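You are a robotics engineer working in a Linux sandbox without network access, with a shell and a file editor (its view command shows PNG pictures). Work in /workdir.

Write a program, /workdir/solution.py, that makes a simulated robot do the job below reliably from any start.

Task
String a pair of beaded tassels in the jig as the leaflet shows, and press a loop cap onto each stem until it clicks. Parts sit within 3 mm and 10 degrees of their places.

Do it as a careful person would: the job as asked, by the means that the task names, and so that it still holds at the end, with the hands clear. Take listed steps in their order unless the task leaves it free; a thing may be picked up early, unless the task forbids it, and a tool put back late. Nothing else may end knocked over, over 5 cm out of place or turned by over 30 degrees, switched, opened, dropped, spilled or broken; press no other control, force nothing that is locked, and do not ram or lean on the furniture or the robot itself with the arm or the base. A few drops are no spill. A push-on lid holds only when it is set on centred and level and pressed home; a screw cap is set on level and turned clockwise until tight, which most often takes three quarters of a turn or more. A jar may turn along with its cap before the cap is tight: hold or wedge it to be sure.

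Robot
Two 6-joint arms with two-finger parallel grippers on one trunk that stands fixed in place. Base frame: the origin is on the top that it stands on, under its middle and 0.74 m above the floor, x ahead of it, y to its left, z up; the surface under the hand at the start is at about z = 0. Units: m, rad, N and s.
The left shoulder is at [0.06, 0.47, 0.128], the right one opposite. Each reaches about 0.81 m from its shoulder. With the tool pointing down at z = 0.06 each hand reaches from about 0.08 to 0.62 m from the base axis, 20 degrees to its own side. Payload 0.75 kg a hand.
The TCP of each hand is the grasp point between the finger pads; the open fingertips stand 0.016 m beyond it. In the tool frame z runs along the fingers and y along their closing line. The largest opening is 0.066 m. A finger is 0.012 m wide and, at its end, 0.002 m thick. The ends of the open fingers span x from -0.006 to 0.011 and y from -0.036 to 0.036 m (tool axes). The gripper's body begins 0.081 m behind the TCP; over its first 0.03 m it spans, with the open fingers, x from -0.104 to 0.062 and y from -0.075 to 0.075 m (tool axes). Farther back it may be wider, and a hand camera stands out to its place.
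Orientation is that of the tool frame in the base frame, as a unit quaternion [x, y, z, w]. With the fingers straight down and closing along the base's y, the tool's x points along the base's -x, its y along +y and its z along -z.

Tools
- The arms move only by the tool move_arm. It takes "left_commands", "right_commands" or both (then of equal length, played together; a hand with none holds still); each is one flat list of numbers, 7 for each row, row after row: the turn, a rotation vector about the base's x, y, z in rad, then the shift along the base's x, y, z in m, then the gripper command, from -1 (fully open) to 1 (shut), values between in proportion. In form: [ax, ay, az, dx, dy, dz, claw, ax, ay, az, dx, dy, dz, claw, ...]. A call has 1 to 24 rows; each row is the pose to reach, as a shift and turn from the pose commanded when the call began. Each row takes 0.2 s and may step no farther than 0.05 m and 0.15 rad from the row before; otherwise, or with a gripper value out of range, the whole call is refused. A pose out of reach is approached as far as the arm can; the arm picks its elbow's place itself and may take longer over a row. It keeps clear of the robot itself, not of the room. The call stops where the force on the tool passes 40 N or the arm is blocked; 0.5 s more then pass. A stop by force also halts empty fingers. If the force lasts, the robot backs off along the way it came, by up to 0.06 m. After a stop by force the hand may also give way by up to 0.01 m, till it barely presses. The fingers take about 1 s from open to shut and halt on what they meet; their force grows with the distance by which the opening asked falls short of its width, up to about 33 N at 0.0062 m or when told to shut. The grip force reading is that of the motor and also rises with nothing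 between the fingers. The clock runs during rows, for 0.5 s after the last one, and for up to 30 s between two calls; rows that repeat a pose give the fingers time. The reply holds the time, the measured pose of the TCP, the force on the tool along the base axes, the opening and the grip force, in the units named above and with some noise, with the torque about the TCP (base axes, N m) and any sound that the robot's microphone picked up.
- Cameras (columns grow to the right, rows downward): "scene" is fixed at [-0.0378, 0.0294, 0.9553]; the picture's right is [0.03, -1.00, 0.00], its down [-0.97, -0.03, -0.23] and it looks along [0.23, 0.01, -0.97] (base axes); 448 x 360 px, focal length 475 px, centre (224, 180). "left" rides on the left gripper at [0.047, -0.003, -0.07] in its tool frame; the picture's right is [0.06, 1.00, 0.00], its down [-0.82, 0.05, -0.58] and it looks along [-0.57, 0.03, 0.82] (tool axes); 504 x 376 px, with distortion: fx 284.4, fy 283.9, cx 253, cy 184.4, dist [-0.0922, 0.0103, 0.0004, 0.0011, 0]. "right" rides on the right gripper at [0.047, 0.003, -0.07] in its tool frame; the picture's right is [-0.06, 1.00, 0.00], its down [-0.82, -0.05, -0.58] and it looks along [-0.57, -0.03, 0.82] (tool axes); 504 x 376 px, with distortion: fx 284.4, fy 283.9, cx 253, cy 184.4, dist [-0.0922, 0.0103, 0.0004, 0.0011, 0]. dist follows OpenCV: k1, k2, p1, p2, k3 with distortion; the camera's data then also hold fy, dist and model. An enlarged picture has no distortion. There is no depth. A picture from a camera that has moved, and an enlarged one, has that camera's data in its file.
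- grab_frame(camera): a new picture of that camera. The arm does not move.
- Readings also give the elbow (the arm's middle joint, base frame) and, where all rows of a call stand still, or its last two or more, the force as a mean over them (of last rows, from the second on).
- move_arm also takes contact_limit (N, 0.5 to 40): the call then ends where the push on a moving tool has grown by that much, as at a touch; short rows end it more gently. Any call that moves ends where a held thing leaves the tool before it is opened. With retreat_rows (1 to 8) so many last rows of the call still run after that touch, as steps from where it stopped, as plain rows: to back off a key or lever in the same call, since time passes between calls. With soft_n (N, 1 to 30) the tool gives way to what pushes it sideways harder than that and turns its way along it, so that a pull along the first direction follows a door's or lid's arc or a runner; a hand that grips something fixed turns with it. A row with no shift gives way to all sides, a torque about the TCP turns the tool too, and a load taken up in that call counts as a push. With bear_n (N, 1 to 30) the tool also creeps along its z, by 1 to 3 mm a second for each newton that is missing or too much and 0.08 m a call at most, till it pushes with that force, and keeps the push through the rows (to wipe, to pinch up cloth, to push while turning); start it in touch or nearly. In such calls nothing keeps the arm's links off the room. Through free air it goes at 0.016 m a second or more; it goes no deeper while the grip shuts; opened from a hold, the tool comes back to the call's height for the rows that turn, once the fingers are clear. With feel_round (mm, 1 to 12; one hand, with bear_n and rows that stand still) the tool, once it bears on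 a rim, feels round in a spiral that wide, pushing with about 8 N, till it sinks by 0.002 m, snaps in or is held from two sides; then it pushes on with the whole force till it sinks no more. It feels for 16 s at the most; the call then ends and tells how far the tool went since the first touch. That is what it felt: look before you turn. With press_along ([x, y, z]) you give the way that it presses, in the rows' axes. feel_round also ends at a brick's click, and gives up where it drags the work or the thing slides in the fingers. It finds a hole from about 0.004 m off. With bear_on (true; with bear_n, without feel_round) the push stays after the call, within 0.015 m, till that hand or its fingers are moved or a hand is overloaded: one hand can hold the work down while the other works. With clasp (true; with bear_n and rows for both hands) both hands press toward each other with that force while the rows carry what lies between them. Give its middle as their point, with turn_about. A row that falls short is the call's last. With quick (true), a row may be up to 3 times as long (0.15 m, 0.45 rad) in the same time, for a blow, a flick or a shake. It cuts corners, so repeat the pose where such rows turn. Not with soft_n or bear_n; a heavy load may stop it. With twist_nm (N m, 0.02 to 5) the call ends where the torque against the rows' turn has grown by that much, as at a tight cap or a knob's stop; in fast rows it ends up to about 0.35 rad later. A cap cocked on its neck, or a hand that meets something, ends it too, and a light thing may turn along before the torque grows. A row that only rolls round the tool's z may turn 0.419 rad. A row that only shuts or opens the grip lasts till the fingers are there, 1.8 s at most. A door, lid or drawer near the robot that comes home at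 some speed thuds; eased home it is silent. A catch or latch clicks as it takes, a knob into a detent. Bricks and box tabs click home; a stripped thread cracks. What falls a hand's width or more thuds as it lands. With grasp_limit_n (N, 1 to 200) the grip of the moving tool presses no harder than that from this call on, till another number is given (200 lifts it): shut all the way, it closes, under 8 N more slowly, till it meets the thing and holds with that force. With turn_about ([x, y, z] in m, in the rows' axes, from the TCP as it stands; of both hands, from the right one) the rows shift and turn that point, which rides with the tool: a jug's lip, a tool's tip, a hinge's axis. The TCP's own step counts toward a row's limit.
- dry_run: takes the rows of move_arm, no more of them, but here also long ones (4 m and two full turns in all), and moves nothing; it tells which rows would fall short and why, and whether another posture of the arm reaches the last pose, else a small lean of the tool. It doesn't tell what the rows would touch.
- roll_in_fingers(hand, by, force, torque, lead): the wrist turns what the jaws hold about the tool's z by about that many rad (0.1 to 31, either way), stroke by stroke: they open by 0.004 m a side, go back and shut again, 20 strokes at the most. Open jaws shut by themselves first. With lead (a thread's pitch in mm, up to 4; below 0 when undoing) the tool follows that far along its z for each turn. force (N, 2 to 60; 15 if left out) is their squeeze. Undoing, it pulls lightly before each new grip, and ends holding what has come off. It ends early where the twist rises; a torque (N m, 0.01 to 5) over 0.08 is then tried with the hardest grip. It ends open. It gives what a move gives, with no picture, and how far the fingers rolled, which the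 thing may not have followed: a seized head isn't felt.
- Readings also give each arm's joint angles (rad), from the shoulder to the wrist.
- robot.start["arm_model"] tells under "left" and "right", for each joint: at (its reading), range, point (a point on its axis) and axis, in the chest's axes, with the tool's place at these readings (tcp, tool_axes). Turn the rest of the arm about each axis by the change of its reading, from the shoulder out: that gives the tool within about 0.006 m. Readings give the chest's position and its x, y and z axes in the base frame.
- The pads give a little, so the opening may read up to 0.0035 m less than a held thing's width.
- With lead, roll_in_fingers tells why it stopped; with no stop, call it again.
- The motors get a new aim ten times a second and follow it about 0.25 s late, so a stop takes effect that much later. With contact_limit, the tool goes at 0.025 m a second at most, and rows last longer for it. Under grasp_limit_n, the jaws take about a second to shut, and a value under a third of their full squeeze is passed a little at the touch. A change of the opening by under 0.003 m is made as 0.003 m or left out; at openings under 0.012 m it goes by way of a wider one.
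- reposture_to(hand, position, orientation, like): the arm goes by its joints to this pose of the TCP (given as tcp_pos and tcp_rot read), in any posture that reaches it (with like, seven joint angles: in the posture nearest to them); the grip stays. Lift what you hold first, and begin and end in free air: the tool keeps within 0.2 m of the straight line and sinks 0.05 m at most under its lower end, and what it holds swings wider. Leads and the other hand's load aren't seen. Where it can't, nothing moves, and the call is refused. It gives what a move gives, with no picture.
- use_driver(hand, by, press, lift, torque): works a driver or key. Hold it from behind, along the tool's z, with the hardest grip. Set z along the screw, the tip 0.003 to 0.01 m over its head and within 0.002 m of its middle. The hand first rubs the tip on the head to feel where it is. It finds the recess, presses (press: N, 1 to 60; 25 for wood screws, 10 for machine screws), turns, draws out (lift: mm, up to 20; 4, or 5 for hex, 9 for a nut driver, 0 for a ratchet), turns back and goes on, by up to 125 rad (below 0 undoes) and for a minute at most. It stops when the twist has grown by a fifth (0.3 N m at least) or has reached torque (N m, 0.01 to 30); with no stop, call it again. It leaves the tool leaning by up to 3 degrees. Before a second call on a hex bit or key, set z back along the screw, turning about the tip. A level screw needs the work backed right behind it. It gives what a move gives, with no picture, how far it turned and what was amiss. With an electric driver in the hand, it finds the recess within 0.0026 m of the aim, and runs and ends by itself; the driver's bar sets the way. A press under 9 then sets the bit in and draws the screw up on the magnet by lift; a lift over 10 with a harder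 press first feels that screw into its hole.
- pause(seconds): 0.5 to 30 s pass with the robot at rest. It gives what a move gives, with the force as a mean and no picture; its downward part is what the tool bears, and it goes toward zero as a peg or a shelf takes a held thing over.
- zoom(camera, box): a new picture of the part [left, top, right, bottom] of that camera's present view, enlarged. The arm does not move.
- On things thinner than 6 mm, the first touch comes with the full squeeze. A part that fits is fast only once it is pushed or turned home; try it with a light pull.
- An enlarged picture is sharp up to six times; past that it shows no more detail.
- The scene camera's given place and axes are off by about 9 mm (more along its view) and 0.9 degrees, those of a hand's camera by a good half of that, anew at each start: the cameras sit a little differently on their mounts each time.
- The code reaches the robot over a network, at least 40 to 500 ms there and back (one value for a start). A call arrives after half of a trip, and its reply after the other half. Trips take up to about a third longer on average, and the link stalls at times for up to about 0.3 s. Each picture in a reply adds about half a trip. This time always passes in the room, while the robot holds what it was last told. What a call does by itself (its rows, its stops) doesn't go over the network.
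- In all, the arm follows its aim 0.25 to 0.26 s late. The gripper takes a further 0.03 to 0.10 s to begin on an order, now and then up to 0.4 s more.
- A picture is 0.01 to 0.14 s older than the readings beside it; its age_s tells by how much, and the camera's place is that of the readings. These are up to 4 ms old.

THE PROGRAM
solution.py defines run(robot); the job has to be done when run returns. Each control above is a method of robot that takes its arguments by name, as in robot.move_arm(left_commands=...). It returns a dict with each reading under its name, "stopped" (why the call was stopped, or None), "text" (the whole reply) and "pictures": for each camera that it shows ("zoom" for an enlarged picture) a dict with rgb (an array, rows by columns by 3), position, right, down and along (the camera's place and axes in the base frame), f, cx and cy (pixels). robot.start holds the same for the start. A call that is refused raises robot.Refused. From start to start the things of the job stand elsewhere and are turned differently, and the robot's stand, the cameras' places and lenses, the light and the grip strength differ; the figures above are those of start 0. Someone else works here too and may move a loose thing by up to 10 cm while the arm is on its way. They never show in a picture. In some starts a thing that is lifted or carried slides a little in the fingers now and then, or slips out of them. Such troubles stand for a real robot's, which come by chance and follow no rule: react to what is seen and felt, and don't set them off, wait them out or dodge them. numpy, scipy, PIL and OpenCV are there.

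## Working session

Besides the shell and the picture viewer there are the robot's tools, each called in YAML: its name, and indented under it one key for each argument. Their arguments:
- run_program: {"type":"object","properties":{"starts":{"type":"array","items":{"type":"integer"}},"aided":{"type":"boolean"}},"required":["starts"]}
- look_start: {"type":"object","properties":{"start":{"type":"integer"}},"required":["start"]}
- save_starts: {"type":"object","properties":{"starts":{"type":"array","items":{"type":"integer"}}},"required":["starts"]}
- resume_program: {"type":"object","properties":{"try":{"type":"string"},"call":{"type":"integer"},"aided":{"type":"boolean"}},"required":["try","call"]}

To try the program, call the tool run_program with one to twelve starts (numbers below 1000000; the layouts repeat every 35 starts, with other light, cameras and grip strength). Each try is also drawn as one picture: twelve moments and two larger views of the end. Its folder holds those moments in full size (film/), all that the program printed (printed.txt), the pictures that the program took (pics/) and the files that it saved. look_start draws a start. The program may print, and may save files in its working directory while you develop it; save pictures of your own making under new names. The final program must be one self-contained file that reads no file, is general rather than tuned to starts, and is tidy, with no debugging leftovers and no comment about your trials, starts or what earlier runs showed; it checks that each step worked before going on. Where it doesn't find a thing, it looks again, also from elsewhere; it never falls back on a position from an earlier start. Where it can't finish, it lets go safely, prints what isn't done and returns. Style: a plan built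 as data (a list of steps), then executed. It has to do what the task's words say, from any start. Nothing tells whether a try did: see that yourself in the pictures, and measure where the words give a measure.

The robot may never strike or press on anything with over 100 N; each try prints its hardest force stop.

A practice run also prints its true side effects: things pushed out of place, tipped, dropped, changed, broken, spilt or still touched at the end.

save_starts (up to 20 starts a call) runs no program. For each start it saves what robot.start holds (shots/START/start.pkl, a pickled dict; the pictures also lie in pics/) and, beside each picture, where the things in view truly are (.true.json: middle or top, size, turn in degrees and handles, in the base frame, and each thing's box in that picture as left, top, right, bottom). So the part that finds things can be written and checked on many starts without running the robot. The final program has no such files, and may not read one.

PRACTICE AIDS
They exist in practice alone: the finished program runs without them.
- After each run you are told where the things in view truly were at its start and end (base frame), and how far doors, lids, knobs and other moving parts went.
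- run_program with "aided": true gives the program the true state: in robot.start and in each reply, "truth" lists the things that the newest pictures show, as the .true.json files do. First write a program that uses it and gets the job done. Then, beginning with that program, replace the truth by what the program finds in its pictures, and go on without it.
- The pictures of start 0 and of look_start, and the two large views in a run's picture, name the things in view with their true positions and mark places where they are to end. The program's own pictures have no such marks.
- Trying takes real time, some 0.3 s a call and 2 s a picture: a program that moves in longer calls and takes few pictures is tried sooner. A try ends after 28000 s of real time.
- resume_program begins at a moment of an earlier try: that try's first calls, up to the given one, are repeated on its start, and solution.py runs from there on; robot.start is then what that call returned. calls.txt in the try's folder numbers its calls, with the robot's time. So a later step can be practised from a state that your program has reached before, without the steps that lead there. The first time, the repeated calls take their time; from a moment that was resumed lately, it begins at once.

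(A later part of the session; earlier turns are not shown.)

```bash
cd /workdir; cat src/e_stock.py src/f_grasp.py
```

```text
# ---------------------------------------------------------------- the room and its parts

# Poses of the left hand (x, y, z, yaw, pitch, roll) that the right hand mirrors.
READY, PARKED = (0.25, 0.22, 0.26, 0, 0, 0), (0.28, 0.48, 0.27, -30, 10, 0)
SURVEY = [(0.23, 0.14, 0.24, 70, 35, 5), (0.22, 0.36, 0.24, 60, 35, -25), (0.14, 0.22, 0.24, 20, 30, 0),
          (0.14, 0.16, 0.23, -20, -15, -10), (0.33, 0.18, 0.24, -40, -5, -5), (0.22, 0.25, 0.23, -50, -35, 0),
          (0.19, 0.36, 0.24, -60, 5, 0), (0.31, 0.35, 0.24, -80, 25, 10), (0.33, 0.22, 0.24, -100, 30, 20),
          (0.25, 0.38, 0.24, -130, 35, 0), (0.23, 0.15, 0.24, -170, 35, 10), (0.24, 0.24, 0.24, -190, 30, 0)]
SURVEY_VARIANTS = [(0, 0, 0, 0, 0, 0), (0, 0.02, 0.015, 12, 0, 0), (0, 0.01, 0.03, -10, 5, 0)]


def mirrored(arm, place):
    x, y, z, yaw, pitch, roll = place
    return Pose(np.array([x, y * arm.side, z]), tool_axes(yaw * arm.side * DEG, pitch * DEG, roll * arm.side * DEG))


def survey(arms, variant):
    """Views of the whole table from both hands, which stay above all that stands on it."""
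    def go(place):
        follow_together({arm: [arm.kinematics.posture(*mirrored(arm, place))] for arm in arms})

    views = []
    go(READY)
    for place in SURVEY:
        go(np.add(place, SURVEY_VARIANTS[variant % len(SURVEY_VARIANTS)]))
        views += [arm.look() for arm in arms]
    go(READY)
    go(PARKED)
    return views


def fit_part(kind, guesses, patches, **options):
    """The best fit from some guesses; for a loop cap, with the turn of its loop."""
    if kind.shape is not CAP:
        return best_fit(kind.shape, guesses, patches, **options)
    looped = []
    for body in (fit(CAP, guess, patches, **options) for guess in guesses):
        around = [patch(view, body.position, LOOPED_CAP.extent + 3 * MM, view.held) for view in patches]
        looped += search(LOOPED_CAP, around, body.axes @ about(2, np.arange(0, 180, 12) * DEG), [0, 0, 0], 1)
    return best_fit(LOOPED_CAP, looped, patches, **options)


def fit_resting(kind, views, ground, count, reach=7 * MM):
    """A kind's best pose near a point of the ground: upright, or with its axis in one of count directions."""
    others, play, options = directions(count, 0 if kind.two_ended else -1), 15 * DEG, {}
    if kind.shape is TASSEL:
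        others, play = about(2, np.arange(0, 360, 6) * DEG) @ about(1, 91 * DEG), 3 * DEG
        options = {"widths": (3, 2, 1.5, 1, 0.7, 0.5, 0.4)}
    patches, fits = [patch(view, ground + UP * kind.foot, kind.span + reach + 3 * MM) for view in views], []
    for orientations, depth, play in ((np.eye(3)[None], 0, 2 * DEG), (others, 3 * MM * (len(views) > 1), play)):
        heights = -(orientations[:, 2] @ kind.shape.points.T).min(1) - kind.foot
        guesses = search(kind.shape, patches, orientations, [reach, reach, depth], 2 + count // 100, heights)
        if kind.shape is CAP and orientations is others:
            guesses += [Pose(guess.position, guess.axes @ about(0, np.pi)) for guess in guesses[:2]]
        fits.append(fit_part(kind, guesses, patches, leeway=([4 * MM, 4 * MM, 1.5 * MM], play), **options))
    return fits[1] if fits[1].evidence > fits[0].evidence + 3 * len(views) else fits[0]


class Part:
    """Something loose: the kinds that it may be, each with its best pose, and the close views of it."""

    def __init__(self, fits, surety):
        self.surety, self.views, self.known, self.failures = surety, [], False, 0
        self.weigh(fits)

    def weigh(self, fits):
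        self.fits = fits
        self.assume(max(fits, key=lambda kind: fits[kind].evidence))

    def assume(self, kind):
        self.kind, self.pose = kind, Pose(*self.fits[kind][:2])

    def doubt(self, kind):
        """A cost for taking it to be of a kind."""
        if kind not in self.fits:
            return np.inf
        behind = max(found.score for found in self.fits.values()) - self.fits[kind].score
        return 12 * behind - 4 * np.log(self.surety) + 2 * self.failures

    def columns(self):
        """Upright cylinders (x, y, radius, top) that hold it."""
        if self.kind.shape is TASSEL:
            along, radii = np.array([[-19, 0, 20, *range(40, 134, 10)], [14, 13, 13] + [5] * 10]) * MM
            x, y, z = (self.pose.position + along[:, None] * self.pose.axes[:, 2]).T
            return list(zip(x, y, radii, z + radii))
        points, (x, y, z) = self.kind.shape.points @ self.pose.axes.T, self.pose.position
        columns = [(x, y, norm(points[:, :2]).max(), z + points[:, 2].max())]
        if self.kind.shape is CAP:
            x, y, z = self.pose.position + self.pose.axes[:, 2] * LOOP_HEIGHT
            columns.append((x, y, 5 * MM, z + 5 * MM))
        return columns


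HOVER = 3 * MM


class Stem:
    """A socket of the jig and what is strung in it."""

    def __init__(self, arm, socket):
        self.arm, self.strung, self.fast = arm, [], False
        self.place(socket)

    def place(self, socket):
        self.socket, self.tip = socket, socket + UP * (TASSEL_LENGTH - SOCKET_DEPTH)

    def bare(self):
        """The length of stem above the last part."""
        return TASSEL_LENGTH - sum(kind.rise for kind in self.strung)

    def top(self):
        """Where the last part's origin rests."""
        kind = self.strung[-1]
        return self.tip + UP * (kind.foot - (CAP_DEPTH if kind.shape is CAP else self.bare() + kind.rise))

    def stations(self, kind, gap=6 * MM):
        """Where the next part's origin is just before it goes on, and where it is let go."""
        if kind.shape is TASSEL:
            return [self.socket + UP * (kind.foot + HOVER + 2 * MM), self.socket + UP * (kind.foot - SOCKET_DEPTH + MM)]
        depth = CAP_DEPTH if kind.shape is CAP else min(self.bare() - gap, 45 * MM)
        return [self.tip + UP * (kind.foot + HOVER), self.tip + UP * (kind.foot - depth)]

    def columns(self):
        x, y, z = self.tip
        columns = [(x, y, 3 * MM, z)] if self.strung else []
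        for kind, top in zip(self.strung, z - TASSEL_LENGTH + np.cumsum([kind.rise for kind in self.strung])):
            columns.append((x, y, kind.shape.radius, top + (26 * MM if kind.shape is CAP else 0)))
        return columns


class Room:
    """The table and what is on it."""

    def __init__(self, arms, views, features):
        self.arms, self.parts, self.blanks, self.surveys, self.fruitless = arms, [], [], 0, 0
        self.overview = Overview(views, 14 * MM, 1.5 * MM)
        self.jig, self.leaflet = find_jig(views), find_leaflet(features, self.overview)
        rough = Overview(views, BOARD_SIZE[2], 3 * MM).wooden_blocks(BOARD_SIZE, False)[:2]
        self.boards = [board for board in (fit_block(BOARD, pose, views) for pose in rough) if board.score > 0.25]
        self.clutter = find_clutter(self.overview, self.boxes())
        pins = grid([-1, 0, 1], [-1, 0, 1], [0]) * PIN_PITCH
        self.fixtures = ROBOT_COLUMNS + [(x, y, 2.5 * MM, PIN_TOP) for board in self.boards
                                         for x, y, _ in board.position + pins @ board.axes.T]
        sockets = min([self.sockets(), self.sockets()[::-1]],
                      key=lambda pair: sum(norm(pair - [arm.kinematics.shoulder for arm in arms]) ** 4))
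        self.stems = [Stem(arm, socket) for arm, socket in zip(arms, sockets)]
        self.find_parts(views)
        self.fixtures += [(*part.pose.position[:2], 19 * MM, PIN_TOP + MM) for part in self.parts
                          if part.kind.shape is TASSEL]

    def update(self, views):
        """Takes in a new survey."""
        self.fruitless += 1
        with contextlib.suppress(Trouble):
            self.jig = find_jig(views)
        for stem in self.stems:
            socket = min(self.sockets(), key=lambda socket: norm(socket - stem.socket))
            if norm(socket - stem.socket) > 4 * MM:
                stem.place(socket)
        self.find_parts(views)

    def sockets(self):
        return self.jig.position * [1, 1, 0] + UP * JIG_SIZE[2] + np.outer([1, -1], self.lengthwise()) * SOCKET_OFFSET

    def lengthwise(self):
        return unit(self.jig.axes[:, 0] * [1, 1, 0])

    def boxes(self):
        return [self.leaflet, solid(self.jig, JIG_SIZE), *(solid(board, BOARD_SIZE) for board in self.boards)]

    def obstacles(self, arm, without=()):
        """All but some parts or stems, with the other arm parked."""
        things = [thing for thing in self.parts + self.stems if thing not in without]
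        parked = (PARKED[0], -arm.side * PARKED[1], 0.11, 0.6)
        return Obstacles(self, arm, [*self.fixtures, parked, *(column for thing in things for column in thing.columns())])

    def ground(self, point):
        """The point of the table, a board or the jig under another; at an edge, one between their heights."""
        around = point * [1, 1, 0] + 6 * MM * heading(np.arange(6))
        tops = [(box_distance(box, around) < 0) * (box.position[2] + box.half[2]) for box in self.boxes()[1:]]
        return np.r_[point[:2], np.max(tops, 0).mean()]

    def sightings(self, views):
        """Rows of a colour, a point where something small of that colour shows, and how clearly."""
        for z, on_jig in ((11 * MM, False), (JIG_SIZE[2] + 8 * MM, True)):
            overview = Overview(views, z, 1.2 * MM)
            cells = overview.ground
            area = (box_distance(self.boxes()[1], cells * [1, 1, 0]) < 0) == on_jig
            area &= (cells[..., 0] > 0) & (np.abs(cells[..., 1]) < 0.52)
            area &= (self.overview.at(self.clutter, cells) > 9 * MM) & (box_distance(self.leaflet, cells) > -4 * MM)
            for x, y, radius in [column[:3] for column in ROBOT_COLUMNS] + [(*s[:2], 22 * MM) for s in self.sockets()]:
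                area &= norm(cells[..., :2] - [x, y]) > radius
            maps = {colour: cv2.GaussianBlur(np.float32(mask), (0, 0), 4) * 1.8
                    for colour, mask in colour_masks(overview.tint).items()}
            maps["plain"] = overview.glints() / 2
            for colour, image in maps.items():
                for cell in map(tuple, overview.peaks(image, 0.5, 14 * MM)):
                    if area[cell]:
                        yield colour, cells[cell], min(image[cell], 1)

    def find_parts(self, views):
        parts, self.parts, self.stale = [], [], False
        self.surveys += 1
        for colour, point, clearness in self.sightings(views):
            near = best_views(views, point + 12 * MM * heading(np.arange(6)), 4)
            if near:
                fits = {kind: fit_resting(kind, near, self.ground(point), 40)
                        for kind in KINDS.values() if kind.colour == colour}
                score = max(found.score for found in fits.values())
                parts.append(Part(fits, clearness * np.clip(score / 0.4, 0.1, 1)))
                parts[-1].failures = 3 * sum(norm((point - blank)[:2]) < 8 * MM for blank in self.blanks)
        for part in sorted(parts, key=lambda part: -part.surety):
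            if part.surety > 0.3 and all(norm((part.pose.position - other.pose.position)[:2]) > 11 * MM
                                         for other in self.parts):
                self.parts.append(part)
        DEV('stock', self)  # dev

    def likeliest(self, kind, arm):
        """The part that is best taken for a kind by an arm, or None."""
        def cost(part):
            place = part.pose.position
            astray = min(box_distance(box, place) for box in self.boxes()[1:])
            return part.doubt(kind) + (astray / 0.08) ** 2 - 2 * np.tanh(place[1] * arm.side / 0.1) - part.known

        return min((part for part in self.parts if cost(part) < 16), key=cost, default=None)


# ---------------------------------------------------------------- choosing grasps

YAWS = np.arange(-180, 180, 15) * DEG
# The tool's pitch against a part's axis.
PITCHES = np.arange(-40, 71, 5) * DEG
# Where a part may lie between the pads (tool x, y, z), with a cost for being near their ends.
PAD_SPOTS, PAD_COSTS = np.array([(4, 0, 8), (4, 0, 10.5), (4, 0, 12.5), (2, 0, 13), (6, 0, 12.5)]) * MM, [0, 0.3, 1, 2, 2]
APPROACH = 32 * MM
Grasp = namedtuple("Grasp", "tool way jaws held cost")


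def within(outer, inner):
    """A pose that is given in another's axes, in the axes of the base."""
    return Pose(outer.position + (outer.axes @ inner.position[..., None])[..., 0], outer.axes @ inner.axes)


def inverse(pose):
    axes = np.swapaxes(pose.axes, -1, -2)
    return Pose(-(axes @ pose.position[..., None])[..., 0], axes)


def shifted(pose, shift):
    return Pose(pose.position + shift, pose.axes)


def pick_row(poses, index):
    return Pose(poses.position[index], poses.axes[index])


def cheapest(poses, costs, lack):
    if not np.isfinite(costs).any():
        raise Trouble(f"there is {lack}")
    return pick_row(poses, costs.argmin())


def holds(kind, pitch, spot=PAD_SPOTS[2]):
    """A part's pose in the tool's axes when gripped at a pitch and at a spot of the pads."""
    axes = np.swapaxes(tool_axes(0 * pitch, pitch), -1, -2)
    return Pose(spot - axes[..., 2] * kind.hold, axes)


def load_spheres(kind, held):
    if kind.shape is TASSEL:
        along, radii = np.array([[-19, 0, 23, 54], [16, 14, 14, 8]]) * MM
    else:
        along, radii = np.zeros(1), np.array([kind.shape.extent])
    return np.c_[held.position + along[:, None] * held.axes[:, 2], radii]


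def overhang(kind, held):
    """How far the fingertips reach below a held part's lower face."""
    tips = FINGER[:2] - held.position[..., None, :]
    return -(tips @ held.axes[..., 2:])[..., 0].min(-1) - kind.foot


def pose_costs(obstacles, stations, opening, least):
    """For tool poses that go through some stations: a cost that grows with strain and narrow gaps."""
    postures = [obstacles.kinematics.posture(*station) for station in stations]
    costs = np.max([obstacles.strain(q) for q in postures], 0)
    costs[(np.abs(np.diff(postures, axis=0)) > 1).any((0, 2))] = np.inf
    gaps = np.full(len(costs), np.inf)
    for q in postures:
        alive = np.isfinite(costs) & (gaps > least)
        gaps[alive] = np.minimum(gaps[alive], obstacles.clearance(q[alive], hand_spheres(opening)))
    return np.where(gaps > least, costs + (2.5 * MM / (np.abs(gaps - least) + 1.2 * MM)) ** 2, np.inf)


def deliveries(obstacles, kind, held, places, yaws=YAWS):
    """For each hold and each yaw: the cost of leading the part upright through some places."""
    hold, yaw = grid(np.arange(len(held.position)), np.arange(len(yaws))).T
    stations = [within(Pose(place, about(2, yaws[yaw])), inverse(pick_row(held, hold))) for place in places]
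    return pose_costs(obstacles, stations, kind.width + 6 * MM, 0).reshape(-1, len(yaws))


def upright_frames(part):
    """Axes of a part with each end that may be the upper one along z, and y level."""
    ups = part.pose.axes[:, 2] * np.array([[1], [-1]])[:1 + part.kind.two_ended]
    return about(2, np.arctan2(ups[:, 1], ups[:, 0])) @ about(1, np.arccos(np.clip(ups[:, 2], -1, 1)))


def best_grasp(obstacles, part, pitch_costs, near=None):
    """The cheapest grasp of a part, given what each pitch costs later on; None if there is none."""
    kind, frames = part.kind, upright_frames(part)
    end, yaw, pitch, spot = grid(*map(np.arange, map(len, (frames, YAWS, PITCHES, PAD_SPOTS)))).T
    held = holds(kind, PITCHES[pitch], PAD_SPOTS[spot])
    tool = within(Pose(part.pose.position, frames[end] @ about(2, YAWS[yaw])), inverse(held))
    costs = pitch_costs[pitch] + np.take(PAD_COSTS, spot) + (angle_between(tool.axes[:, :, 2], -UP) / 0.6) ** 2
    costs += (tool.axes[:, 2, 1] / 0.2) ** 2
    if near is not None:
        costs += np.minimum(np.sum(np.square(tool.axes - near), (1, 2)) / 0.2, 2.5)
    usable = np.isfinite(costs) & (tool.axes[:, 2, 2] < -0.6) & (np.abs(tool.axes[:, 2, 1]) < 0.45)
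    if kind.shape is CAP:
        usable &= overhang(kind, held) < 0.5 * MM
    rows = np.flatnonzero(usable)
    tool, held, costs = pick_row(tool, rows), pick_row(held, rows), costs[rows]
    way = APPROACH * unit(UP - tool.axes[:, :, 1] * tool.axes[:, 2:, 1])
    stations, options = [shifted(tool, way * share) for share in (0, 0.35, 1)], []
    for gap, least, penalty in ((5.5 * MM, 0.5 * MM, 0), (3 * MM, 0.5 * MM, 2), (2.5 * MM, -MM, 8)):
        jaws = max(kind.width + 2 * gap, 14 * MM)
        total = costs + penalty + pose_costs(obstacles, stations, jaws, least)
        if np.isfinite(total).any():
            i = total.argmin()
            options.append(Grasp(pick_row(tool, i), way[i], jaws, pick_row(held, i), total[i]))
            if total[i] < costs.min() + 3 + 3 * penalty:
                break
    return min(options, key=lambda grasp: grasp.cost, default=None)


def pitch_costs(obstacles, kind, places):
    """What each pitch costs when the part is led through some places."""
    costs = deliveries(obstacles, kind, holds(kind, PITCHES), places).min(1)
    return costs + ((PITCHES - 8 * DEG) / (20 * DEG if kind.shape is TASSEL else 40 * DEG)) ** 2


def viewpoint(arm, obstacles, point, shunned=None):
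    """A clear pose from which the camera looks down on a point, not too near a shunned place."""
    yaw, pitch, back = grid(YAWS, np.arange(-30, 61, 15) * DEG, [45 * MM, 75 * MM, 120 * MM]).T
    axes = tool_axes(yaw, pitch)
    tools = Pose(point - axes[:, :, 2] * back[:, None] - axes[:, :, 0] * 10 * MM, axes)
    cameras = within(tools, Pose(*arm.kinematics.camera_in_tool())).position
    costs = pose_costs(obstacles, [tools], arm.jaws, 5 * MM) + back / 0.05
    costs += ((angle_between(cameras - point, UP) - 24 * DEG) / (12 * DEG)) ** 2
    costs += 0.3 * np.sum(np.square(arm.kinematics.posture(*tools) - arm.q), 1)
    if shunned is not None:
        costs += 20 * (angle_between(cameras - point, shunned - point) < 25 * DEG)
    return cheapest(tools, costs, "no place to look from")


def lookout(arm, obstacles, hover, target, size, earlier):
    """A pose near the hover from which the camera sees a target past the load, unlike some earlier sights."""
    kind, held = arm.load
    offsets = grid(np.arange(-60, 61, 10), np.arange(-60, 61, 10), [5, 20]) * MM
    postures = arm.kinematics.posture(hover.position + offsets, np.broadcast_to(hover.axes, (len(offsets), 3, 3)))
    view = arm.sight(arm.kinematics.posture(*hover))
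    sights, load = target - offsets - view.position, within(hover, held).position - view.position
    seen = angle_between(sights, load) > size / norm(sights) + (kind.shape.radius + 3 * MM) / norm(load)
    seen &= view.shows((target - offsets)[:, None] + size * np.array([X, -X, Y, -Y])).reshape(-1, 4).all(1)
    costs = obstacles.strain(postures) + (norm(offsets) / 0.04) ** 2 + 100 * ~seen
    costs += ((angle_between(sights, -UP) - 24 * DEG) / (10 * DEG)) ** 2
    costs += 200 * (obstacles.clearance(postures, arm.spheres()) < 3 * MM)
    for sight in earlier:
        costs += 30 * np.exp(-angle_between(sights, sight) / (15 * DEG))
    return shifted(hover, offsets[costs.argmin()])


def resting_place(arm, obstacles, near):
    """A pose that sets the load on a free spot of the table near a point, as upright as the hand allows."""
    kind, held = arm.load
    spots = grid(np.arange(0.1, 0.43, 0.02), np.arange(-0.36, 0.37, 0.02), [0.07])
    crowding = (0.07 - obstacles.distance(spots)) / (3 * MM) + norm(spots - near) / 0.05
    rows = np.argsort(crowding)[:12]
    spot, yaw, pitch = grid(rows, np.arange(len(YAWS)), np.arange(-60, 61, 10)).T
    axes = tool_axes(YAWS[yaw], pitch * DEG)
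    points = np.vstack([held.position + kind.shape.points @ held.axes.T, FINGER[:2]]) - held.position
    places = spots[spot] * [1, 1, 0] + np.outer(2.5 * MM - (axes[:, 2] @ points.T).min(1), UP)
    tools = Pose(places - axes @ held.position, axes)
    tilt = angle_between(axes @ held.axes[:, 2], UP)
    costs = crowding[spot] + pose_costs(obstacles, [tools, shifted(tools, UP * APPROACH)], kind.width + 10 * MM, 0)
    costs += (np.minimum(tilt, np.pi - tilt if kind.two_ended else np.pi) / (15 * DEG)) ** 2
    return cheapest(tools, costs + 0.1 * np.sum(np.square(arm.kinematics.posture(*tools) - arm.q), 1), "no free spot")
```

```bash
cd /workdir; cat src/g_look.py src/h_skills.py
```

```text
# ---------------------------------------------------------------- going about and looking closely

# The least share of a shape's edges that shows a thing: one that is sought, and one that was just put there.
SEEN, GLIMPSED = 0.36, 0.22


def travel(room, arm, goal):
    """Takes an arm to a pose by a clear way, once the other arm is parked."""
    for other in room.arms:
        if other is not arm:
            park(room, other)
    arm.follow(room.obstacles(arm).route(arm.q, arm.kinematics.posture(*goal), arm.spheres()))


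def is_parked(arm):
    return norm(arm.pose().position - mirrored(arm, PARKED).position) < 0.04


def park(room, arm):
    if not is_parked(arm):
        arm.follow(room.obstacles(arm).route(arm.q, arm.kinematics.posture(*mirrored(arm, PARKED)), arm.spheres()))


def take_stock(room):
    for arm in room.arms:
        park(room, arm)
        arm.jaws = WIDEST
    room.update(survey(room.arms, room.surveys))


def whole(kind):
    return LOOPED_CAP if kind.shape is CAP else kind.shape


def examine(room, arm, part):
    """Looks at a part from where the arm is; tells whether it is there."""
    place = part.pose.position
    view = arm.look() if part.kind.shape is TASSEL else arm.zoom(place, 24 * MM)
    part.views = part.views[-2:] + [view]
    if not part.known:
        part.weigh({kind: fit_resting(kind, part.views, room.ground(place), 300) for kind in part.fits})
    shape, patches = whole(part.kind), [patch(view, part.pose.position, part.kind.span + 7 * MM)]
    guesses = search(shape, patches, [part.pose.axes], [4 * MM, 4 * MM, 0], 1)
    found = best_fit(shape, guesses, patches, leeway=([3 * MM, 3 * MM, 0.7 * MM], 2 * DEG))
    DEV('examine', shape, found, view, Pose(place, part.pose.axes), part, colour_at(view, arm.grey, found.position, shape.radius))  # dev
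    if found.score < SEEN or colour_at(view, arm.grey, found.position, shape.radius) != part.kind.colour:
        return False
    stands = angle_between(found.axes[:, 2], UP) < 7 * DEG
    if stands:
        found = found._replace(axes=swing(found.axes[:, 2], UP) @ found.axes)
    apart = max(angle_between(other.position - place, view.position - place) for other in part.views)
    if part.known or stands or apart > 20 * DEG:
        part.known, part.surety = True, 1.0
        part.weigh({part.kind: found})
    return True


def is_holding(arm):
    return arm.load is not None and arm.opening > max(arm.load[0].width / 3, 0.6 * MM)


def leading_end(kind, pose):
    return pose.position - pose.axes[:, 2] * kind.foot


def examine_load(arm):
    """Measures how the part lies in the fingers; tells whether it lies as it was thought to."""
    kind, held = arm.load
    if not is_holding(arm):
        raise Trouble(f"the {kind.name} has left the fingers")
    radius = 36 * MM if kind.shape is TASSEL else kind.span + 6 * MM
    view = arm.zoom(within(arm.pose(), held).position, radius).in_tool()
    patches = [patch(view, held.position, radius + 4 * MM, held=True)]
    options = {"leeway": ([2 * MM, 0.5 * MM, MM], 4 * DEG), "pivot": kind.hold}
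    if kind.shape is TASSEL:
        options["leeway"] = [1.5 * MM, 0.3 * MM, MM], [0.7 * DEG, 3 * DEG, DEG]
        guesses = [Pose(held.position + X * shift + (held.axes - axes)[:, 2] * kind.hold, axes)
                   for shift in (-2 * MM, 2 * MM) for axes in about(1, np.arange(-14, 15, 2) * DEG) @ held.axes]
    else:
        guesses = search(kind.shape, patches, held.axes @ directions(120, 0.3), [5 * MM, MM, 3 * MM], 3)
    found, other = fit(whole(kind), held, patches, **options), fit_part(kind, guesses, patches, **options)
    if other.evidence > found.evidence + 2 + min(angle_between(other.axes[:, 2], held.axes[:, 2]) / (5 * DEG), 3):
        found = other
    DEV('held', whole(kind), found, view, held)  # dev
    if found.score < (0.25 if kind.shape is TASSEL else SEEN):
        raise Trouble(f"the {kind.name} does not lie in the fingers as it should")
    arm.load = kind, Pose(*found[:2])
    shifts = norm([found.position - held.position, leading_end(kind, found) - leading_end(kind, held)])
    return shifts.max() < 2.5 * MM and angle_between(found.axes[:, 2], held.axes[:, 2]) < 14 * DEG


def find_upright(arm, shape, place, reach, colour=None, least=SEEN):
    """Looks for an upright shape near a place whose height is known; gives the fit or None."""
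    view = arm.zoom(place, min(shape.extent, shape.radius + 6 * MM) + reach + 4 * MM)
    patches = [patch(view, place, shape.extent + reach + 5 * MM)]
    guesses = [search(shape, patches, [about(2, turned)], [reach, reach, 0], 1)[0]
               for turned in (np.arange(0, 180, 15) * DEG if shape is LOOPED_CAP else [0.0])]
    found = best_fit(shape, guesses, patches, widths=(0.6, 0.4, 0.3, 0.25, 0.25),
                     leeway=([3 * MM, 3 * MM, 0.3 * MM], np.multiply([1.5, 1.5, 10], DEG)))
    DEV('target', shape, found, view, Pose(place, np.eye(3)), None, colour_at(view, arm.grey, found.position, shape.radius))  # dev
    if found.score > least and colour in (None, colour_at(view, arm.grey, found.position, shape.radius)):
        return found
    return None


def locate(room, arm, hover, shape, place):
    """Carries the load round a target till two sights of it cross; gives that point."""
    sights, lines = [], []
    for _ in range(5):
        travel(room, arm, lookout(arm, room.obstacles(arm), hover, place, shape.radius + 4 * MM, sights))
        found, camera = find_upright(arm, shape, place, 7 * MM), arm.sight(arm.q).position
        sights.append(place - camera)
        if found:
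            ray = unit(found.position - camera)
            lines.append(np.c_[np.eye(3), found.position] - np.outer(ray, np.r_[ray, ray @ found.position]))
            for other in lines[:-1]:
                rows = np.vstack([other, lines[-1], 0.2 * np.r_[UP, place[2]]])
                point, misfit = np.linalg.lstsq(rows[:, :3], rows[:, 3], rcond=None)[:2]
                DEV('crossing', point * 1e3, np.sqrt(misfit) * 1e3)  # dev
                if misfit[0] < MM ** 2:
                    return point
    room.stale = True
    raise Trouble("the stem or its socket is not to be seen")


def find_topmost(room, arm, stem, least=SEEN):
    """Looks, from several sides if need be, for a stem's last part in its place; gives the fit or None."""
    kind, shunned = stem.strung[-1], None
    shape, place, colour = whole(kind), stem.top(), kind.colour
    if kind.shape is TASSEL:
        shape, place, colour, least = rod(12 * MM), stem.tip, None, SEEN
    for attempt in range(3):
        if attempt or not arm.sight(arm.q).shows(place + shape.radius * heading(np.arange(6))).all():
            travel(room, arm, viewpoint(arm, room.obstacles(arm), place, shunned))
        found = find_upright(arm, shape, place, 5 * MM, colour, least)
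        if found:
            return found
        shunned = arm.sight(arm.q).position
    return None


# ---------------------------------------------------------------- picking up and putting down

GRIP_FORCE = 28
Pick = namedtuple("Pick", "arm grasp direct cost")


def choose_pick(room, stem, part):
    """The best way to take a part: by either arm, perhaps brushing other beads, perhaps only to set it down anew."""
    beads = [other for other in room.parts if other.kind.shape is not TASSEL]
    looker = next((arm for arm in room.arms if part.views and part.views[-1].kinematics is arm.kinematics), stem.arm)
    ways = [(4 * (arm is not looker) + 20 * brushing + 14 * (not direct), arm, brushing, direct)
            for arm in room.arms for brushing in (False, True) for direct in (True, False)]
    best = Pick(looker, None, False, np.inf)
    for penalty, arm, brushing, direct in sorted(ways, key=lambda way: way[0])[:None if part.known else 2]:
        if best.cost < penalty + 5:
            break
        costs = np.zeros(len(PITCHES))
        if direct:
            costs = pitch_costs(room.obstacles(arm, [stem, part]), part.kind, stem.stations(part.kind))
        near = arm.pose().axes if part.views and arm is looker else None
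        grasp = best_grasp(room.obstacles(arm, [part] + beads * brushing), part, costs, near)
        if grasp and grasp.cost + penalty < best.cost:
            best = Pick(arm, grasp, direct, grasp.cost + penalty)
    DEV('pick', part, best)  # dev
    return best


def is_above(arm, grasp):
    here = arm.pose()
    off = arm.miss(shifted(grasp.tool, grasp.way), PAD_SPOTS[1])
    return norm(off[:2]) < 10 * MM and abs(off[2]) < 15 * MM and norm(turn_of(here.axes @ grasp.tool.axes.T)) < 20 * DEG


def descend(arm, tool, way):
    """Brings the open fingers to a pose along a way, and exactly so at its end."""
    arm.settle(shifted(tool, 0.6 * way), PAD_SPOTS[1], [2 * MM, 2 * MM, 5 * MM], tries=2)
    arm.settle(tool, PAD_SPOTS[1], [1.5 * MM, 1.5 * MM, MM], 0.15, 3)


def grip(room, arm, part, grasp):
    """Takes a part from above it and lifts it; tells whether the jaws found it."""
    kind, arm.jaws = part.kind, grasp.jaws
    descend(arm, grasp.tool, grasp.way)
    DEV('grasp', arm, grasp)  # dev
    arm.set_jaws(0, grasp_limit_n=GRIP_FORCE)
    DEV('shut', arm)  # dev
    if max(kind.width - 4 * MM, 0.6 * MM) < arm.opening < kind.width + 1.5 * MM:
        room.parts.remove(part)
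        arm.load = kind, within(inverse(arm.pose()), Pose(part.pose.position, part.pose.axes))
        if arm.load[1].axes[:, 2] @ grasp.held.axes[:, 2] < 0:
            arm.load = kind, Pose(arm.load[1].position, arm.load[1].axes @ about(0, np.pi))
    else:
        arm.set_jaws(grasp.jaws)
        part.views, part.known, part.failures = [], False, part.failures + 1
    arm.lift(APPROACH, 0.4)
    return arm.load is not None


def put_down(room, arm, near):
    """Sets the load on a free spot of the table."""
    goal = resting_place(arm, room.obstacles(arm), near)
    travel(room, arm, shifted(goal, UP * APPROACH))
    descend(arm, goal, UP * APPROACH)
    kind, held = arm.load
    room.parts.append(Part({kind: Fit(*within(arm.pose(), held), 1, 1, None)}, 1.0))
    arm.load = None
    arm.set_jaws(max(kind.width + 10 * MM, 16 * MM))
    arm.lift(APPROACH)
    DEV('put down', kind.name, room.parts[-1].pose.position * 1e3)  # dev


def fetch(room, stem, kind):
    """Gets a part of a kind into a hand that can string it, and returns that arm."""
    for _ in range(24):
        part = room.likeliest(kind, stem.arm)
        if room.stale or part is None:
            if room.fruitless >= len(SURVEY_VARIANTS):
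                break
            take_stock(room)
            continue
        part.assume(kind)
        arm, grasp, direct, _ = choose_pick(room, stem, part)
        if part.known and grasp is None:
            part.views, part.known, part.failures = [], False, part.failures + 3
        elif part.known and is_above(arm, grasp):
            if grip(room, arm, part, grasp):
                if direct:
                    room.fruitless = 0
                    return arm
                examine_load(arm)
                put_down(room, arm, (stem.socket + arm.pose().position) / 2)
        else:
            if grasp and (part.known or not part.views):
                arm.jaws, goal = grasp.jaws, shifted(grasp.tool, grasp.way)
            else:
                arm = arm if part.views else min(room.arms, key=lambda arm: -arm.side * part.pose.position[1])
                shunned = part.views[-1].position if part.views else None
                goal = viewpoint(arm, room.obstacles(arm), part.pose.position, shunned)
            travel(room, arm, goal)
            if not examine(room, arm, part):
                room.parts.remove(part)
                room.blanks.append(part.pose.position)
                room.stale = part.surety > 0.7 and part.failures < 3
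    raise Trouble(f"no {kind.name} could be found and taken")


# ---------------------------------------------------------------- stringing

def upright(arm, place):
    """The tool's pose, nearest to the present one, that has the held part upright at a place."""
    held, tool = arm.load[1], arm.pose().axes
    tool = swing(tool @ held.axes[:, 2], UP) @ tool
    return Pose(place - tool @ held.position, tool)


def load_stations(arm, stem):
    return stem.stations(arm.load[0], max(6 * MM, overhang(*arm.load) + 3 * MM))


def bring(room, arm, stem):
    """Carries the load near its target, and measures both."""
    examine_load(arm)
    kind, held = arm.load
    places = load_stations(arm, stem)
    tools = within(Pose(places[0], about(2, YAWS)), inverse(held))
    costs = deliveries(room.obstacles(arm, [stem]), kind, pick_row(held, None), places)[0]
    costs += 0.15 * np.sum(np.square(arm.kinematics.posture(*tools) - arm.q), 1)
    hover = cheapest(tools, costs, f"no way to string the {kind.name} as it is held")
    if kind.shape is TASSEL:
        stem.place(np.r_[locate(room, arm, hover, SOCKET, stem.socket)[:2], JIG_SIZE[2]])
    else:
        stem.tip = locate(room, arm, hover, rod(min(stem.bare() - 2 * MM, 12 * MM)), stem.tip)


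def thread(arm, stem):
    """Lowers the load over the stem, or into the socket; if it meets a rim instead, lifts it again and says no."""
    arm.follow(arm.line(upright(arm, load_stations(arm, stem)[0] + UP * 7 * MM)), 0.4)
    examine_load(arm)
    above, below = load_stations(arm, stem)
    hover, end = upright(arm, above), leading_end(*arm.load)
    arm.settle(hover, end, [0.7 * MM, 0.7 * MM, 1.8 * MM], 0.15, 6)
    DEV('hover', arm, hover, end)  # dev
    first = HOVER + 9 * MM
    depths = np.unique(np.clip([0, 24 * MM, np.inf], first, max(above[2] - below[2], first)))
    for depth in depths:
        goal = shifted(hover, -UP * depth)
        stopped = arm.glide(goal, 0.1)["stopped"]
        DEV('down', arm, goal, end)  # dev
        if not is_holding(arm):
            raise Trouble(f"the {arm.load[0].name} has left the fingers")
        blocked = stopped or arm.miss(goal, end)[2] > (5.3 if depth == first else 8) * MM
        if blocked or depth in depths[[0, -1]] and not examine_load(arm):
            arm.follow(arm.line(shifted(hover, UP * 14 * MM)), 0.3)
            return False
    return True


def withdraw(arm, stem, opening):
    """Opens the fingers and lifts them clear of a stem."""
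    arm.load = None
    arm.set_jaws(opening)
    arm.lift(max(stem.tip[2] + 30 * MM - arm.pose().position[2], 30 * MM), 0.6)


def string(room, stem, kind):
    """Puts a tassel into its socket or a part onto its stem, and sees it in its place."""
    arm = fetch(room, stem, kind)
    for _ in range(4):
        bring(room, arm, stem)
        if thread(arm, stem):
            withdraw(arm, stem, max(kind.width + 10 * MM, 16 * MM))
            if not confirm(room, arm, stem, kind, GLIMPSED):
                raise Trouble(f"the {kind.name} does not show in its place")
            return
    raise Trouble(f"the {kind.name} does not go on")


def confirm(room, arm, stem, kind, least):
    """Counts a part as strung unless it is not to be seen in its place."""
    stem.strung.append(kind)
    found = None
    try:
        found = find_topmost(room, arm, stem, least)
        DEV('done', arm, stem)  # dev
    finally:
        if found is None:
            stem.strung.pop()
            room.stale = True
    return found is not None
```

```bash
cd /workdir; cat src/i_cap.py src/j_job.py; cat devlog.py res.py full.py t_st.py show.sh ed.py
```

```text
# ---------------------------------------------------------------- the loop caps

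# Where the middle of a cap's top lies when the fingertips, shut on its loop, bear on it.
TIP_SPOT = np.array([4, 0, 15.7]) * MM
LOOP_JAWS, LOOP_TOLERANCE = 18 * MM, 4 * DEG
PRESS_FORCES = (8, 15, 21, 27, 33)


def loop_error(room, cap):
    """By how much a cap has to turn for its loop to run along the jig."""
    loop, wanted = cap.axes[:, 0], room.lengthwise()
    return (np.arctan2(np.cross(loop, wanted)[2], loop @ wanted) + np.pi / 2) % np.pi - np.pi / 2


def on_loop(cap, yaw, pitch):
    """The tool's pose with the fingertips on a cap's top."""
    axes = tool_axes(yaw, pitch)
    return Pose(cap.position + UP * KINDS["loop cap"].foot - axes @ TIP_SPOT, axes)


def choose_stroke(room, stem, cap, active):
    """An arm, a yaw to take the loop at, a yaw to turn it to, and a pitch; the turn is as complete as can be."""
    error, options = loop_error(room, cap), []
    first = np.arctan2(cap.axes[1, 0], cap.axes[0, 0])
    start, extra, share, pitch = grid([first, first + np.pi], [0, -np.pi * np.sign(error)], [1, 0.5], np.arange(-30, 31, 10) * DEG).T
    end = start + (error + extra) * share
    for arm in room.arms:
        stations = [shifted(on_loop(cap, start, pitch), UP * APPROACH)]
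        stations += [on_loop(cap, yaw, pitch) for yaw in np.linspace(start, end, 6)]
        costs = pose_costs(room.obstacles(arm, [stem]), stations, LOOP_JAWS, 2 * MM)
        costs += (pitch / (12 * DEG)) ** 2 + np.abs(end - start) + 30 * (share < 1) + 3 * (arm is not active)
        options.append((costs.min(), arm, *np.c_[start, end, pitch][costs.argmin()]))
    cost, *stroke = min(options, key=lambda option: option[0])
    if not np.isfinite(cost):
        raise Trouble("there is no way to the loop")
    return stroke


def press(arm, goal):
    """Bears down on a cap ever harder; tells whether it clicked."""
    for force in PRESS_FORCES:
        reply = arm.push(goal, TIP_SPOT, -UP * force)
        DEV('down', arm, goal, TIP_SPOT)  # dev
        if reply["stopped"] or clicked(reply):
            break
    eased = arm.glide(goal, 0.3)
    return clicked(reply) or clicked(eased)


def clicked(reply):
    return any(sound in str(reply.get("heard")) for sound in ("snap", "click"))


def fasten(room, stem, kind):
    """Takes a cap by its loop, turns the loop along the jig and presses the cap home."""
    for _ in range(5):
        if stem.strung[-1] is not kind:
            string(room, stem, kind)
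        arm = next((arm for arm in room.arms if not is_parked(arm)), stem.arm)
        cap = find_topmost(room, arm, stem)
        if cap is None:
            if not stem.fast:
                stem.strung.pop()
                room.stale = True
            raise Trouble("the loop cap does not show on its stem")
        if stem.fast and abs(loop_error(room, cap)) < LOOP_TOLERANCE:
            return
        arm, start, end, pitch = choose_stroke(room, stem, cap, arm)
        arm.jaws = LOOP_JAWS
        travel(room, arm, shifted(on_loop(cap, start, pitch), UP * APPROACH))
        cap = find_upright(arm, LOOPED_CAP, cap.position, 4 * MM) or cap
        descend(arm, shifted(on_loop(cap, start, pitch), UP * 2.5 * MM), UP * APPROACH)
        arm.set_jaws(0, grasp_limit_n=GRIP_FORCE)
        DEV('shut', arm)  # dev
        if arm.opening < 4 * MM:
            yaws = np.linspace(start, end, 2 + int(abs(end - start) / 0.15))
            arm.follow(list(arm.kinematics.posture(*on_loop(cap, yaws, pitch + 0 * yaws))), 0.5)
            DEV('hover', arm, on_loop(cap, end, pitch), TIP_SPOT)  # dev
            stem.fast = stem.fast or press(arm, on_loop(cap, end, pitch))
        withdraw(arm, stem, LOOP_JAWS)
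    raise Trouble("the loop does not run along the jig" if stem.fast else "the loop cap did not click")


# ---------------------------------------------------------------- the job

Step = namedtuple("Step", "action kind stem words")
STRINGING = ["tassel", "bell cap", "silk ball", "stone spacer", "drum bead", "stone spacer", "pearl"]
# Each step of the leaflet is done on both stems before the next; the arm that ends one begins the next.
PLAN = [Step(string, KINDS[name], stem, f"set the {name} in place")
        for n, name in enumerate(STRINGING) for stem in ((1, 0) if n % 2 else (0, 1))]
PLAN += [Step(action, KINDS["loop cap"], stem, words) for stem in (1, 0)
         for action, words in ((string, "set the loop cap on"), (fasten, "turn the loop and press the cap home"))]


def get_bearings(arms):
    """Surveys the table, calibrates the arms on what they saw, and maps the room."""
    models, views = [arm.kinematics for arm in arms], []
    for variant in range(len(SURVEY_VARIANTS)):
        try:
            views += survey(arms, variant)
            features, agreeing = calibrate(models, views)
            DEV('cal', agreeing)  # dev
            if min(agreeing) < 100:
                raise Trouble("too little shows in several pictures at once")
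            motion = level(models, views)
            return Room(arms, views, features @ turn(motion[:3]).T + motion[3:])
        except Trouble as trouble:
            print(f"Looking again: {trouble}.")
    raise Trouble("the table could not be made out")


def recover(room, stem, kind):
    """Frees the hands after a mishap; tells whether the part has got to its place all the same."""
    placed = False
    for arm in room.arms:
        if is_parked(arm):
            continue
        arm.set_jaws(arm.jaws)
        at_stem = norm((arm.pose().position - stem.tip)[:2]) < 25 * MM
        rise = stem.tip[2] + (30 * MM if at_stem else 0) - arm.pose().position[2]
        if is_holding(arm):
            arm.lift(max(rise, APPROACH), 0.3)
            put_down(room, arm, arm.pose().position)
            continue
        lost, arm.load = arm.load is not None, None
        arm.set_jaws(max(arm.opening, 18 * MM, (kind.width + 10 * MM) * at_stem))
        arm.lift(max(rise, APPROACH))
        placed = lost and at_stem and confirm(room, arm, stem, kind, SEEN)
        room.stale |= lost and not placed
    return placed


def carry_out(room, step):
    """Does a step, with some more tries after mishaps; tells whether it is done."""
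    stem = room.stems[step.stem]
    for _ in range(5):
        try:
            step.action(room, stem, step.kind)
            return True
        except Trouble as trouble:
            print(f"Trouble on the {stem.arm.hand} stem: {trouble}.")
            DEV('TROUBLE', trouble)  # dev
        for _ in range(3):
            with contextlib.suppress(Trouble):
                if recover(room, stem, step.kind):
                    return True
                break
    return False


def execute(room, plan):
    """Does the steps in their order, leaving a stem alone once one of its steps has failed; gives those not done."""
    undone = []
    for step in plan:
        DEV('STEP', room, step)  # dev
        if any(failed.stem == step.stem for failed in undone) or not carry_out(room, step):
            undone.append(step)
    for arm in room.arms:
        with contextlib.suppress(Trouble):
            park(room, arm)
    return undone


def run(robot):
    try:
        room = get_bearings([Arm(robot, hand) for hand in HANDS])
    except Trouble as trouble:
        print(f"Nothing is done: {trouble}.")
        return
    undone = execute(room, PLAN)
    for step in undone:
        print(f"Not done on the {HANDS[step.stem]} stem: {step.words}.")
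    if not undone:
        print("Both tassels are strung and both caps have clicked.")
"""development only: prints and pictures"""
import sys,numpy as np,cv2,time,pickle
import sol; from sol import *
from viz import draw
np.set_printoptions(precision=1,suppress=True,linewidth=200)
ST={'n':0,'robot':None,'off':np.zeros(3),'t0':time.time()}
def out(*a):
    r=ST['robot']
    if 'f' not in ST: ST['f']=open('dev.txt','w')
    print(f'[{r.n} {r.clock:.0f}s {time.time()-ST["t0"]:.0f}r]',*a,file=ST['f'],flush=True)
def save(tag,im):
    ST['n']+=1; cv2.putText(im,f"{ST['n']} {tag}",(3,14),0,.45,(0,255,255),1,cv2.LINE_AA); cv2.imwrite(f"d{ST['n']:03d}_{tag.split()[0]}.jpg",im)
def near_truth(p,r=.03):
    T=ST['robot'].last.get('truth',[]); return [(t['name'].split()[-2][:5],*[int(round(v)) for v in (np.array(t['centre'])+ST['off']-p)*1e3],t['tilt']) for t in T if norm((np.array(t['centre'])+ST['off']-p)[:2])<r and 'jig' not in t['name']]
def name_of(sh): return next((k.name for k in KINDS.values() if k.shape is sh),'loop cap' if sh is LOOPED_CAP else 'socket' if sh is SOCKET else 'rod')
def DEV(tag,*a):
    r=ST['robot']
    if tag in('examine','held','target'):
        sh,f,view,g=a[:4]; nm=name_of(sh)
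        c=f.position+(f.axes[:,2]*.04 if sh is TASSEL and tag=='examine' else 0); rad=(.1 if tag=='examine' else .04) if sh is TASSEL else sh.extent+5*MM
        save(f'{tag} {nm} {f.score:.2f}',draw(sh,f,patch(view,c,rad),220))
        tilt=f'pitch {np.arctan2(f.axes[0,2],-f.axes[2,2])/DEG:.0f} roll {np.arcsin(f.axes[1,2])/DEG:.0f}' if tag=='held' else f'tilt {angle_between(f.axes[:,2],UP)/DEG:.0f}'
        out(tag,nm,f'#{ST["n"]} {f.score:.2f} at',f.position*1e3,'moved',(f.position-g.position)*1e3,f'turned {angle_between(f.axes[:,2],g.axes[:,2])/DEG:.0f}' if tag=='held' else '',tilt,*([near_truth(f.position,.012),{k.name[:5]:round(x.evidence) for k,x in a[4].fits.items()},len(a[4].views)] if tag=='examine' else []),f'loop {np.arctan2(f.axes[1,0],f.axes[0,0])/DEG%180:.0f}' if sh is LOOPED_CAP and tag=='target' else '',*a[5:])
        with open('views.pkl','ab') as fh:
            v=copy.copy(view); v.rgb=cv2.imencode('.png',view.rgb)[1]; pickle.dump((ST['n'],tag,nm,tuple(f),v,tuple(g),r.last.get('truth',[]),ST['off']),fh)
    elif tag=='stock':
        room=a[0]; j=[t for t in r.start.get('truth',[]) if 'jig' in t['name']]
        if j: ST['off']=(room.jig.position-j[0]['centre'])*[1,1,0]
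        out(tag,'jig',room.jig.position*1e3,f'yaw {np.arctan2(room.jig.axes[1,0],room.jig.axes[0,0])/DEG%180:.0f} off',ST['off']*1e3,' '.join(f'{p.kind.name[:5]}({p.pose.position[0]*1e3:.0f},{p.pose.position[1]*1e3:.0f}){p.surety:.1f}' for p in room.parts))
    elif tag=='pick':
        p,b=a; out(tag,p.kind.name,p.pose.position*1e3,f'known {p.known}',b.arm.hand,f'direct {b.direct} cost {b.cost:.1f}')
    elif tag=='grasp':
        arm,g=a; out(tag,'miss',arm.miss(g.tool,PAD_SPOTS[1])*1e3,f'cost {g.cost:.1f} jaws {g.jaws*1e3:.0f} tilt {angle_between(g.tool.axes[:,2],-UP)/DEG:.0f} pitch {np.arctan2(g.held.axes[0,2],-g.held.axes[2,2])/DEG:.0f} spot',g.held.position*1e3)
    elif tag=='shut':
        arm,=a; out(tag,f'opening {arm.opening*1e3:.1f} force',r.last[arm.hand+'_finger_force'],r.last['stopped'] or '')
    elif tag in('hover','down'):
        arm,g,e=a; out(tag,'miss',arm.miss(g,e)*1e3,'F',r.last[arm.hand+'_contact_force'],f'op {arm.opening*1e3:.1f}',r.last['stopped'] or '',r.last.get('heard',''))
    elif tag=='done':
        arm,stem=a; out(tag,near_truth(stem.socket*[1,1,0])[-3:])
    elif tag=='STEP':
        room,step=a; i=next(i for i,x in enumerate(PLAN) if x is step); out(tag,i,step.words,step.stem); dump(room,f'state{i}.pkl')
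    else: out(tag,*a)
    ST['troubles']=ST.get('troubles',0)+(tag=='TROUBLE')
    if ST['troubles']>ST.get('allowed',4) or time.time()-ST['t0']>ST.get('limit',2400): out('GUARD'); raise Guard()
class Guard(Exception): pass
def named(): return {'robot':ST['robot'],**KINDS}
def dump(room,f):
    N={id(v):k for k,v in named().items()}
    class P(pickle.Pickler):
        def persistent_id(s,o): return N.get(id(o))
    room.overview.layers=None; P(open(f,'wb')).dump((room,ST['off'],ST['robot'].n))
def restore(f):
    class U(pickle.Unpickler):
        def persistent_load(s,k): return named()[k]
    room,ST['off'],n=U(open(f,'rb')).load(); ST['robot'].n=n; ST['robot'].last=ST['robot'].start; return room
sol.DEV=DEV
from load import load
S=load(); import devlog,glob
def main(robot):
    run,i,j=open('/workdir/tmp/resume.txt').read().split(); devlog.ST['robot']=robot
    room=devlog.restore(glob.glob(f'/workdir/runs/{run}*')[0]+f'/state{i}.pkl')
    try: print(S.execute(room,S.PLAN[int(i):int(j)]))
    except devlog.Guard: print('GUARD')
from load import load
S=load(); import devlog,time
def main(robot):
    devlog.ST.update(robot=robot,n=0,t0=time.time(),troubles=0); devlog.ST.pop('f',None)
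    try: S.run(robot)
    except devlog.Guard: print('GUARD')
from load import load
S=load(); from sol import *
import devlog,glob,types
def state(run,i):
    devlog.ST['robot']=types.SimpleNamespace(start={},n=0,clock=0); devlog.ST['f']=open('/dev/null','w')
    return devlog.restore(glob.glob(f'/workdir/runs/{run}*')[0]+f'/state{i}.pkl')
# show.sh RUNPREFIX [first last] : montage of the dev pictures
cd /workdir; d=$(ls -d runs/$1* | tail -1); python3 - $d ${2:-0} ${3:-999} <<'P'
import sys,glob; from mont import mont
F=[f for f in sorted(glob.glob(sys.argv[1]+'/d[0-9]*.jpg')) if int(sys.argv[2])<=int(f.split('/')[-1][1:4])<=int(sys.argv[3])]
mont(F,'tmp/m.png',min(7,len(F)))
P
def sub(p,a,b):
    p='/workdir/src/'+p; s=open(p).read(); assert s.count(a)==1,(p,s.count(a),a); open(p,'w').write(s.replace(a,b))
def between(p,a,b,new):
    p='/workdir/src/'+p; s=open(p).read(); i=s.index(a); j=s.index(b,i+1) if b else len(s); open(p,'w').write(s[:i]+new+s[j:])
```

```bash
cd /workdir; grep -E "target (socket|rod)" runs/016*/dev.txt | cut -c1-150 | head -60; grep -E "STEP" runs/016*/dev.txt
```

```text
[51 97s 148r] target socket #3 0.62 at [183.5 -11.8  39.9] moved [-0.3  0.3 -0.1]  tilt 1  plain
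[53 100s 151r] target socket #4 0.69 at [183.5 -11.4  39.8] moved [-0.3  0.7 -0.2]  tilt 2  plain
[65 115s 172r] target rod #8 0.70 at [184.4 -12.  178. ] moved [ 1.  -0.3  0. ]  tilt 0  brass
[135 253s 387r] target socket #15 0.67 at [283.7 -19.3  39.9] moved [ 0.1 -0.6 -0.1]  tilt 0  plain
[137 255s 390r] target socket #16 0.66 at [283.3 -19.7  39.9] moved [-0.3 -1.1 -0.1]  tilt 1  plain
[151 274s 413r] target rod #20 0.66 at [283.  -20.1 178. ] moved [-0.4 -0.6  0. ]  tilt 1  brass
[160 292s 441r] target rod #23 0.74 at [283.1 -19.7 178. ] moved [-0.2 -0.2  0. ]  tilt 0  brass
[162 295s 446r] target rod #24 0.72 at [282.9 -20.2 178. ] moved [-0.5 -0.7  0. ]  tilt 0  brass
[190 350s 530r] target rod #33 0.61 at [184.4 -12.  178. ] moved [ 1.  -0.3  0. ]  tilt 0  plain
[192 352s 535r] target rod #34 0.40 at [178.5 -16.  178. ] moved [-5.  -4.3 -0. ]  tilt 0  brass
[194 354s 538r] target rod #35 0.61 at [184.1 -11.8 178. ] moved [ 0.6 -0.2  0. ]  tilt 0  brass
[216 390s 593r] target rod #42 0.47 at [183.1 -12.2 177.5] moved [-1.2 -0.2 -0. ]  tilt 0  brass
[218 392s 596r] target rod #43 0.64 at [184.5 -11.9 177.5] moved [ 0.2  0.1 -0. ]  tilt 0  brass
[245 435s 650r] target rod #50 0.67 at [283.2 -19.8 178.7] moved [ 0.2 -0.  -0. ]  tilt 1  brass
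[247 437s 654r] target rod #51 0.69 at [282.6 -19.3 178.7] moved [-0.4  0.5  0. ]  tilt 1  brass
[269 472s 708r] target rod #58 0.65 at [283.4 -19.4 177.8] moved [0.1 0.3 0. ]  tilt 0  brass
[271 474s 712r] target rod #59 0.65 at [283.3 -19.4 177.8] moved [-0.   0.4 -0. ]  tilt 1  brass
[295 514s 772r] target rod #66 0.69 at [185.3 -12.6 176. ] moved [ 1.3 -1.   0. ]  tilt 0  brass
[297 516s 776r] target rod #67 0.55 at [184.5 -12.7 176. ] moved [ 0.5 -1.1  0. ]  tilt 0  plain
[323 556s 844r] target rod #74 0.71 at [184.6 -11.9 177. ] moved [-0.7  0.4  0. ]  tilt 0  brass
[325 558s 847r] target rod #75 0.66 at [184.  -11.6 177. ] moved [-1.2  0.6 -0. ]  tilt 0  brass
[389 680s 999r] target rod #83 0.67 at [283.1 -20.3 177.7] moved [-0.4 -0.9  0. ]  tilt 0  brass
[391 682s 1002r] target rod #84 0.67 at [283.5 -20.3 177.6] moved [ 0.1 -0.9 -0. ]  tilt 0  brass
[413 717s 1049r] target rod #91 0.28 at [278.4 -19.2 178.1] moved [-4.8  1.  -0. ]  tilt 1  green
[415 719s 1051r] target rod #92 0.64 at [283.5 -19.3 178.1] moved [ 0.3  0.8 -0. ]  tilt 0  brass
[417 721s 1054r] target rod #93 0.64 at [283.3 -19.5 178.1] moved [ 0.1  0.7 -0. ]  tilt 0  brass
[447 778s 1130r] target rod #103 0.65 at [184.7 -12.5 177.7] moved [ 0.5 -0.6  0. ]  tilt 0  brass
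[449 781s 1134r] target rod #104 0.69 at [184.8 -12.6 177.7] moved [ 0.6 -0.7  0. ]  tilt 0  brass
[457 792s 1149r] target rod #107 0.66 at [184.7 -12.6 177.9] moved [-0.1 -0.  -0. ]  tilt 0  brass
[459 794s 1152r] target rod #108 0.64 at [184.5 -12.3 177.9] moved [-0.3  0.3  0. ]  tilt 1  brass
[483 828s 1191r] target rod #115 0.65 at [184.6 -12.4 177.4] moved [ 0.1  0.1 -0. ]  tilt 0  brass
[485 830s 1194r] target rod #116 0.63 at [184.7 -12.6 177.5] moved [ 0.2 -0.1 -0. ]  tilt 1  plain
[507 867s 1244r] target rod #123 0.64 at [283.4 -19.4 178.2] moved [-0.  0.  0.]  tilt 1  brass
[509 869s 1248r] target rod #124 0.66 at [283.  -19.5 178.2] moved [-0.4 -0.   0. ]  tilt 0  brass
[40 48s 105r] STEP 0 set the tassel in place 0
[65 115s 172r] STEP 1 set the tassel in place 1
[151 274s 413r] STEP 2 set the bell cap in place 1
[173 310s 473r] STEP 3 set the bell cap in place 0
[206 371s 567r] STEP 4 set the silk ball in place 0
[233 413s 626r] STEP 5 set the silk ball in place 1
[260 454s 686r] STEP 6 set the stone spacer in place 1
[284 491s 743r] STEP 7 set the stone spacer in place 0
[313 536s 815r] STEP 8 set the drum bead in place 0
[336 573s 872r] STEP 9 set the drum bead in place 1
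[403 698s 1030r] STEP 10 set the stone spacer in place 1
[428 735s 1082r] STEP 11 set the stone spacer in place 0
[473 811s 1174r] STEP 12 set the pearl in place 0
[495 843s 1216r] STEP 13 set the pearl in place 1
[520 882s 1276r] STEP 14 set the loop cap on 1
```

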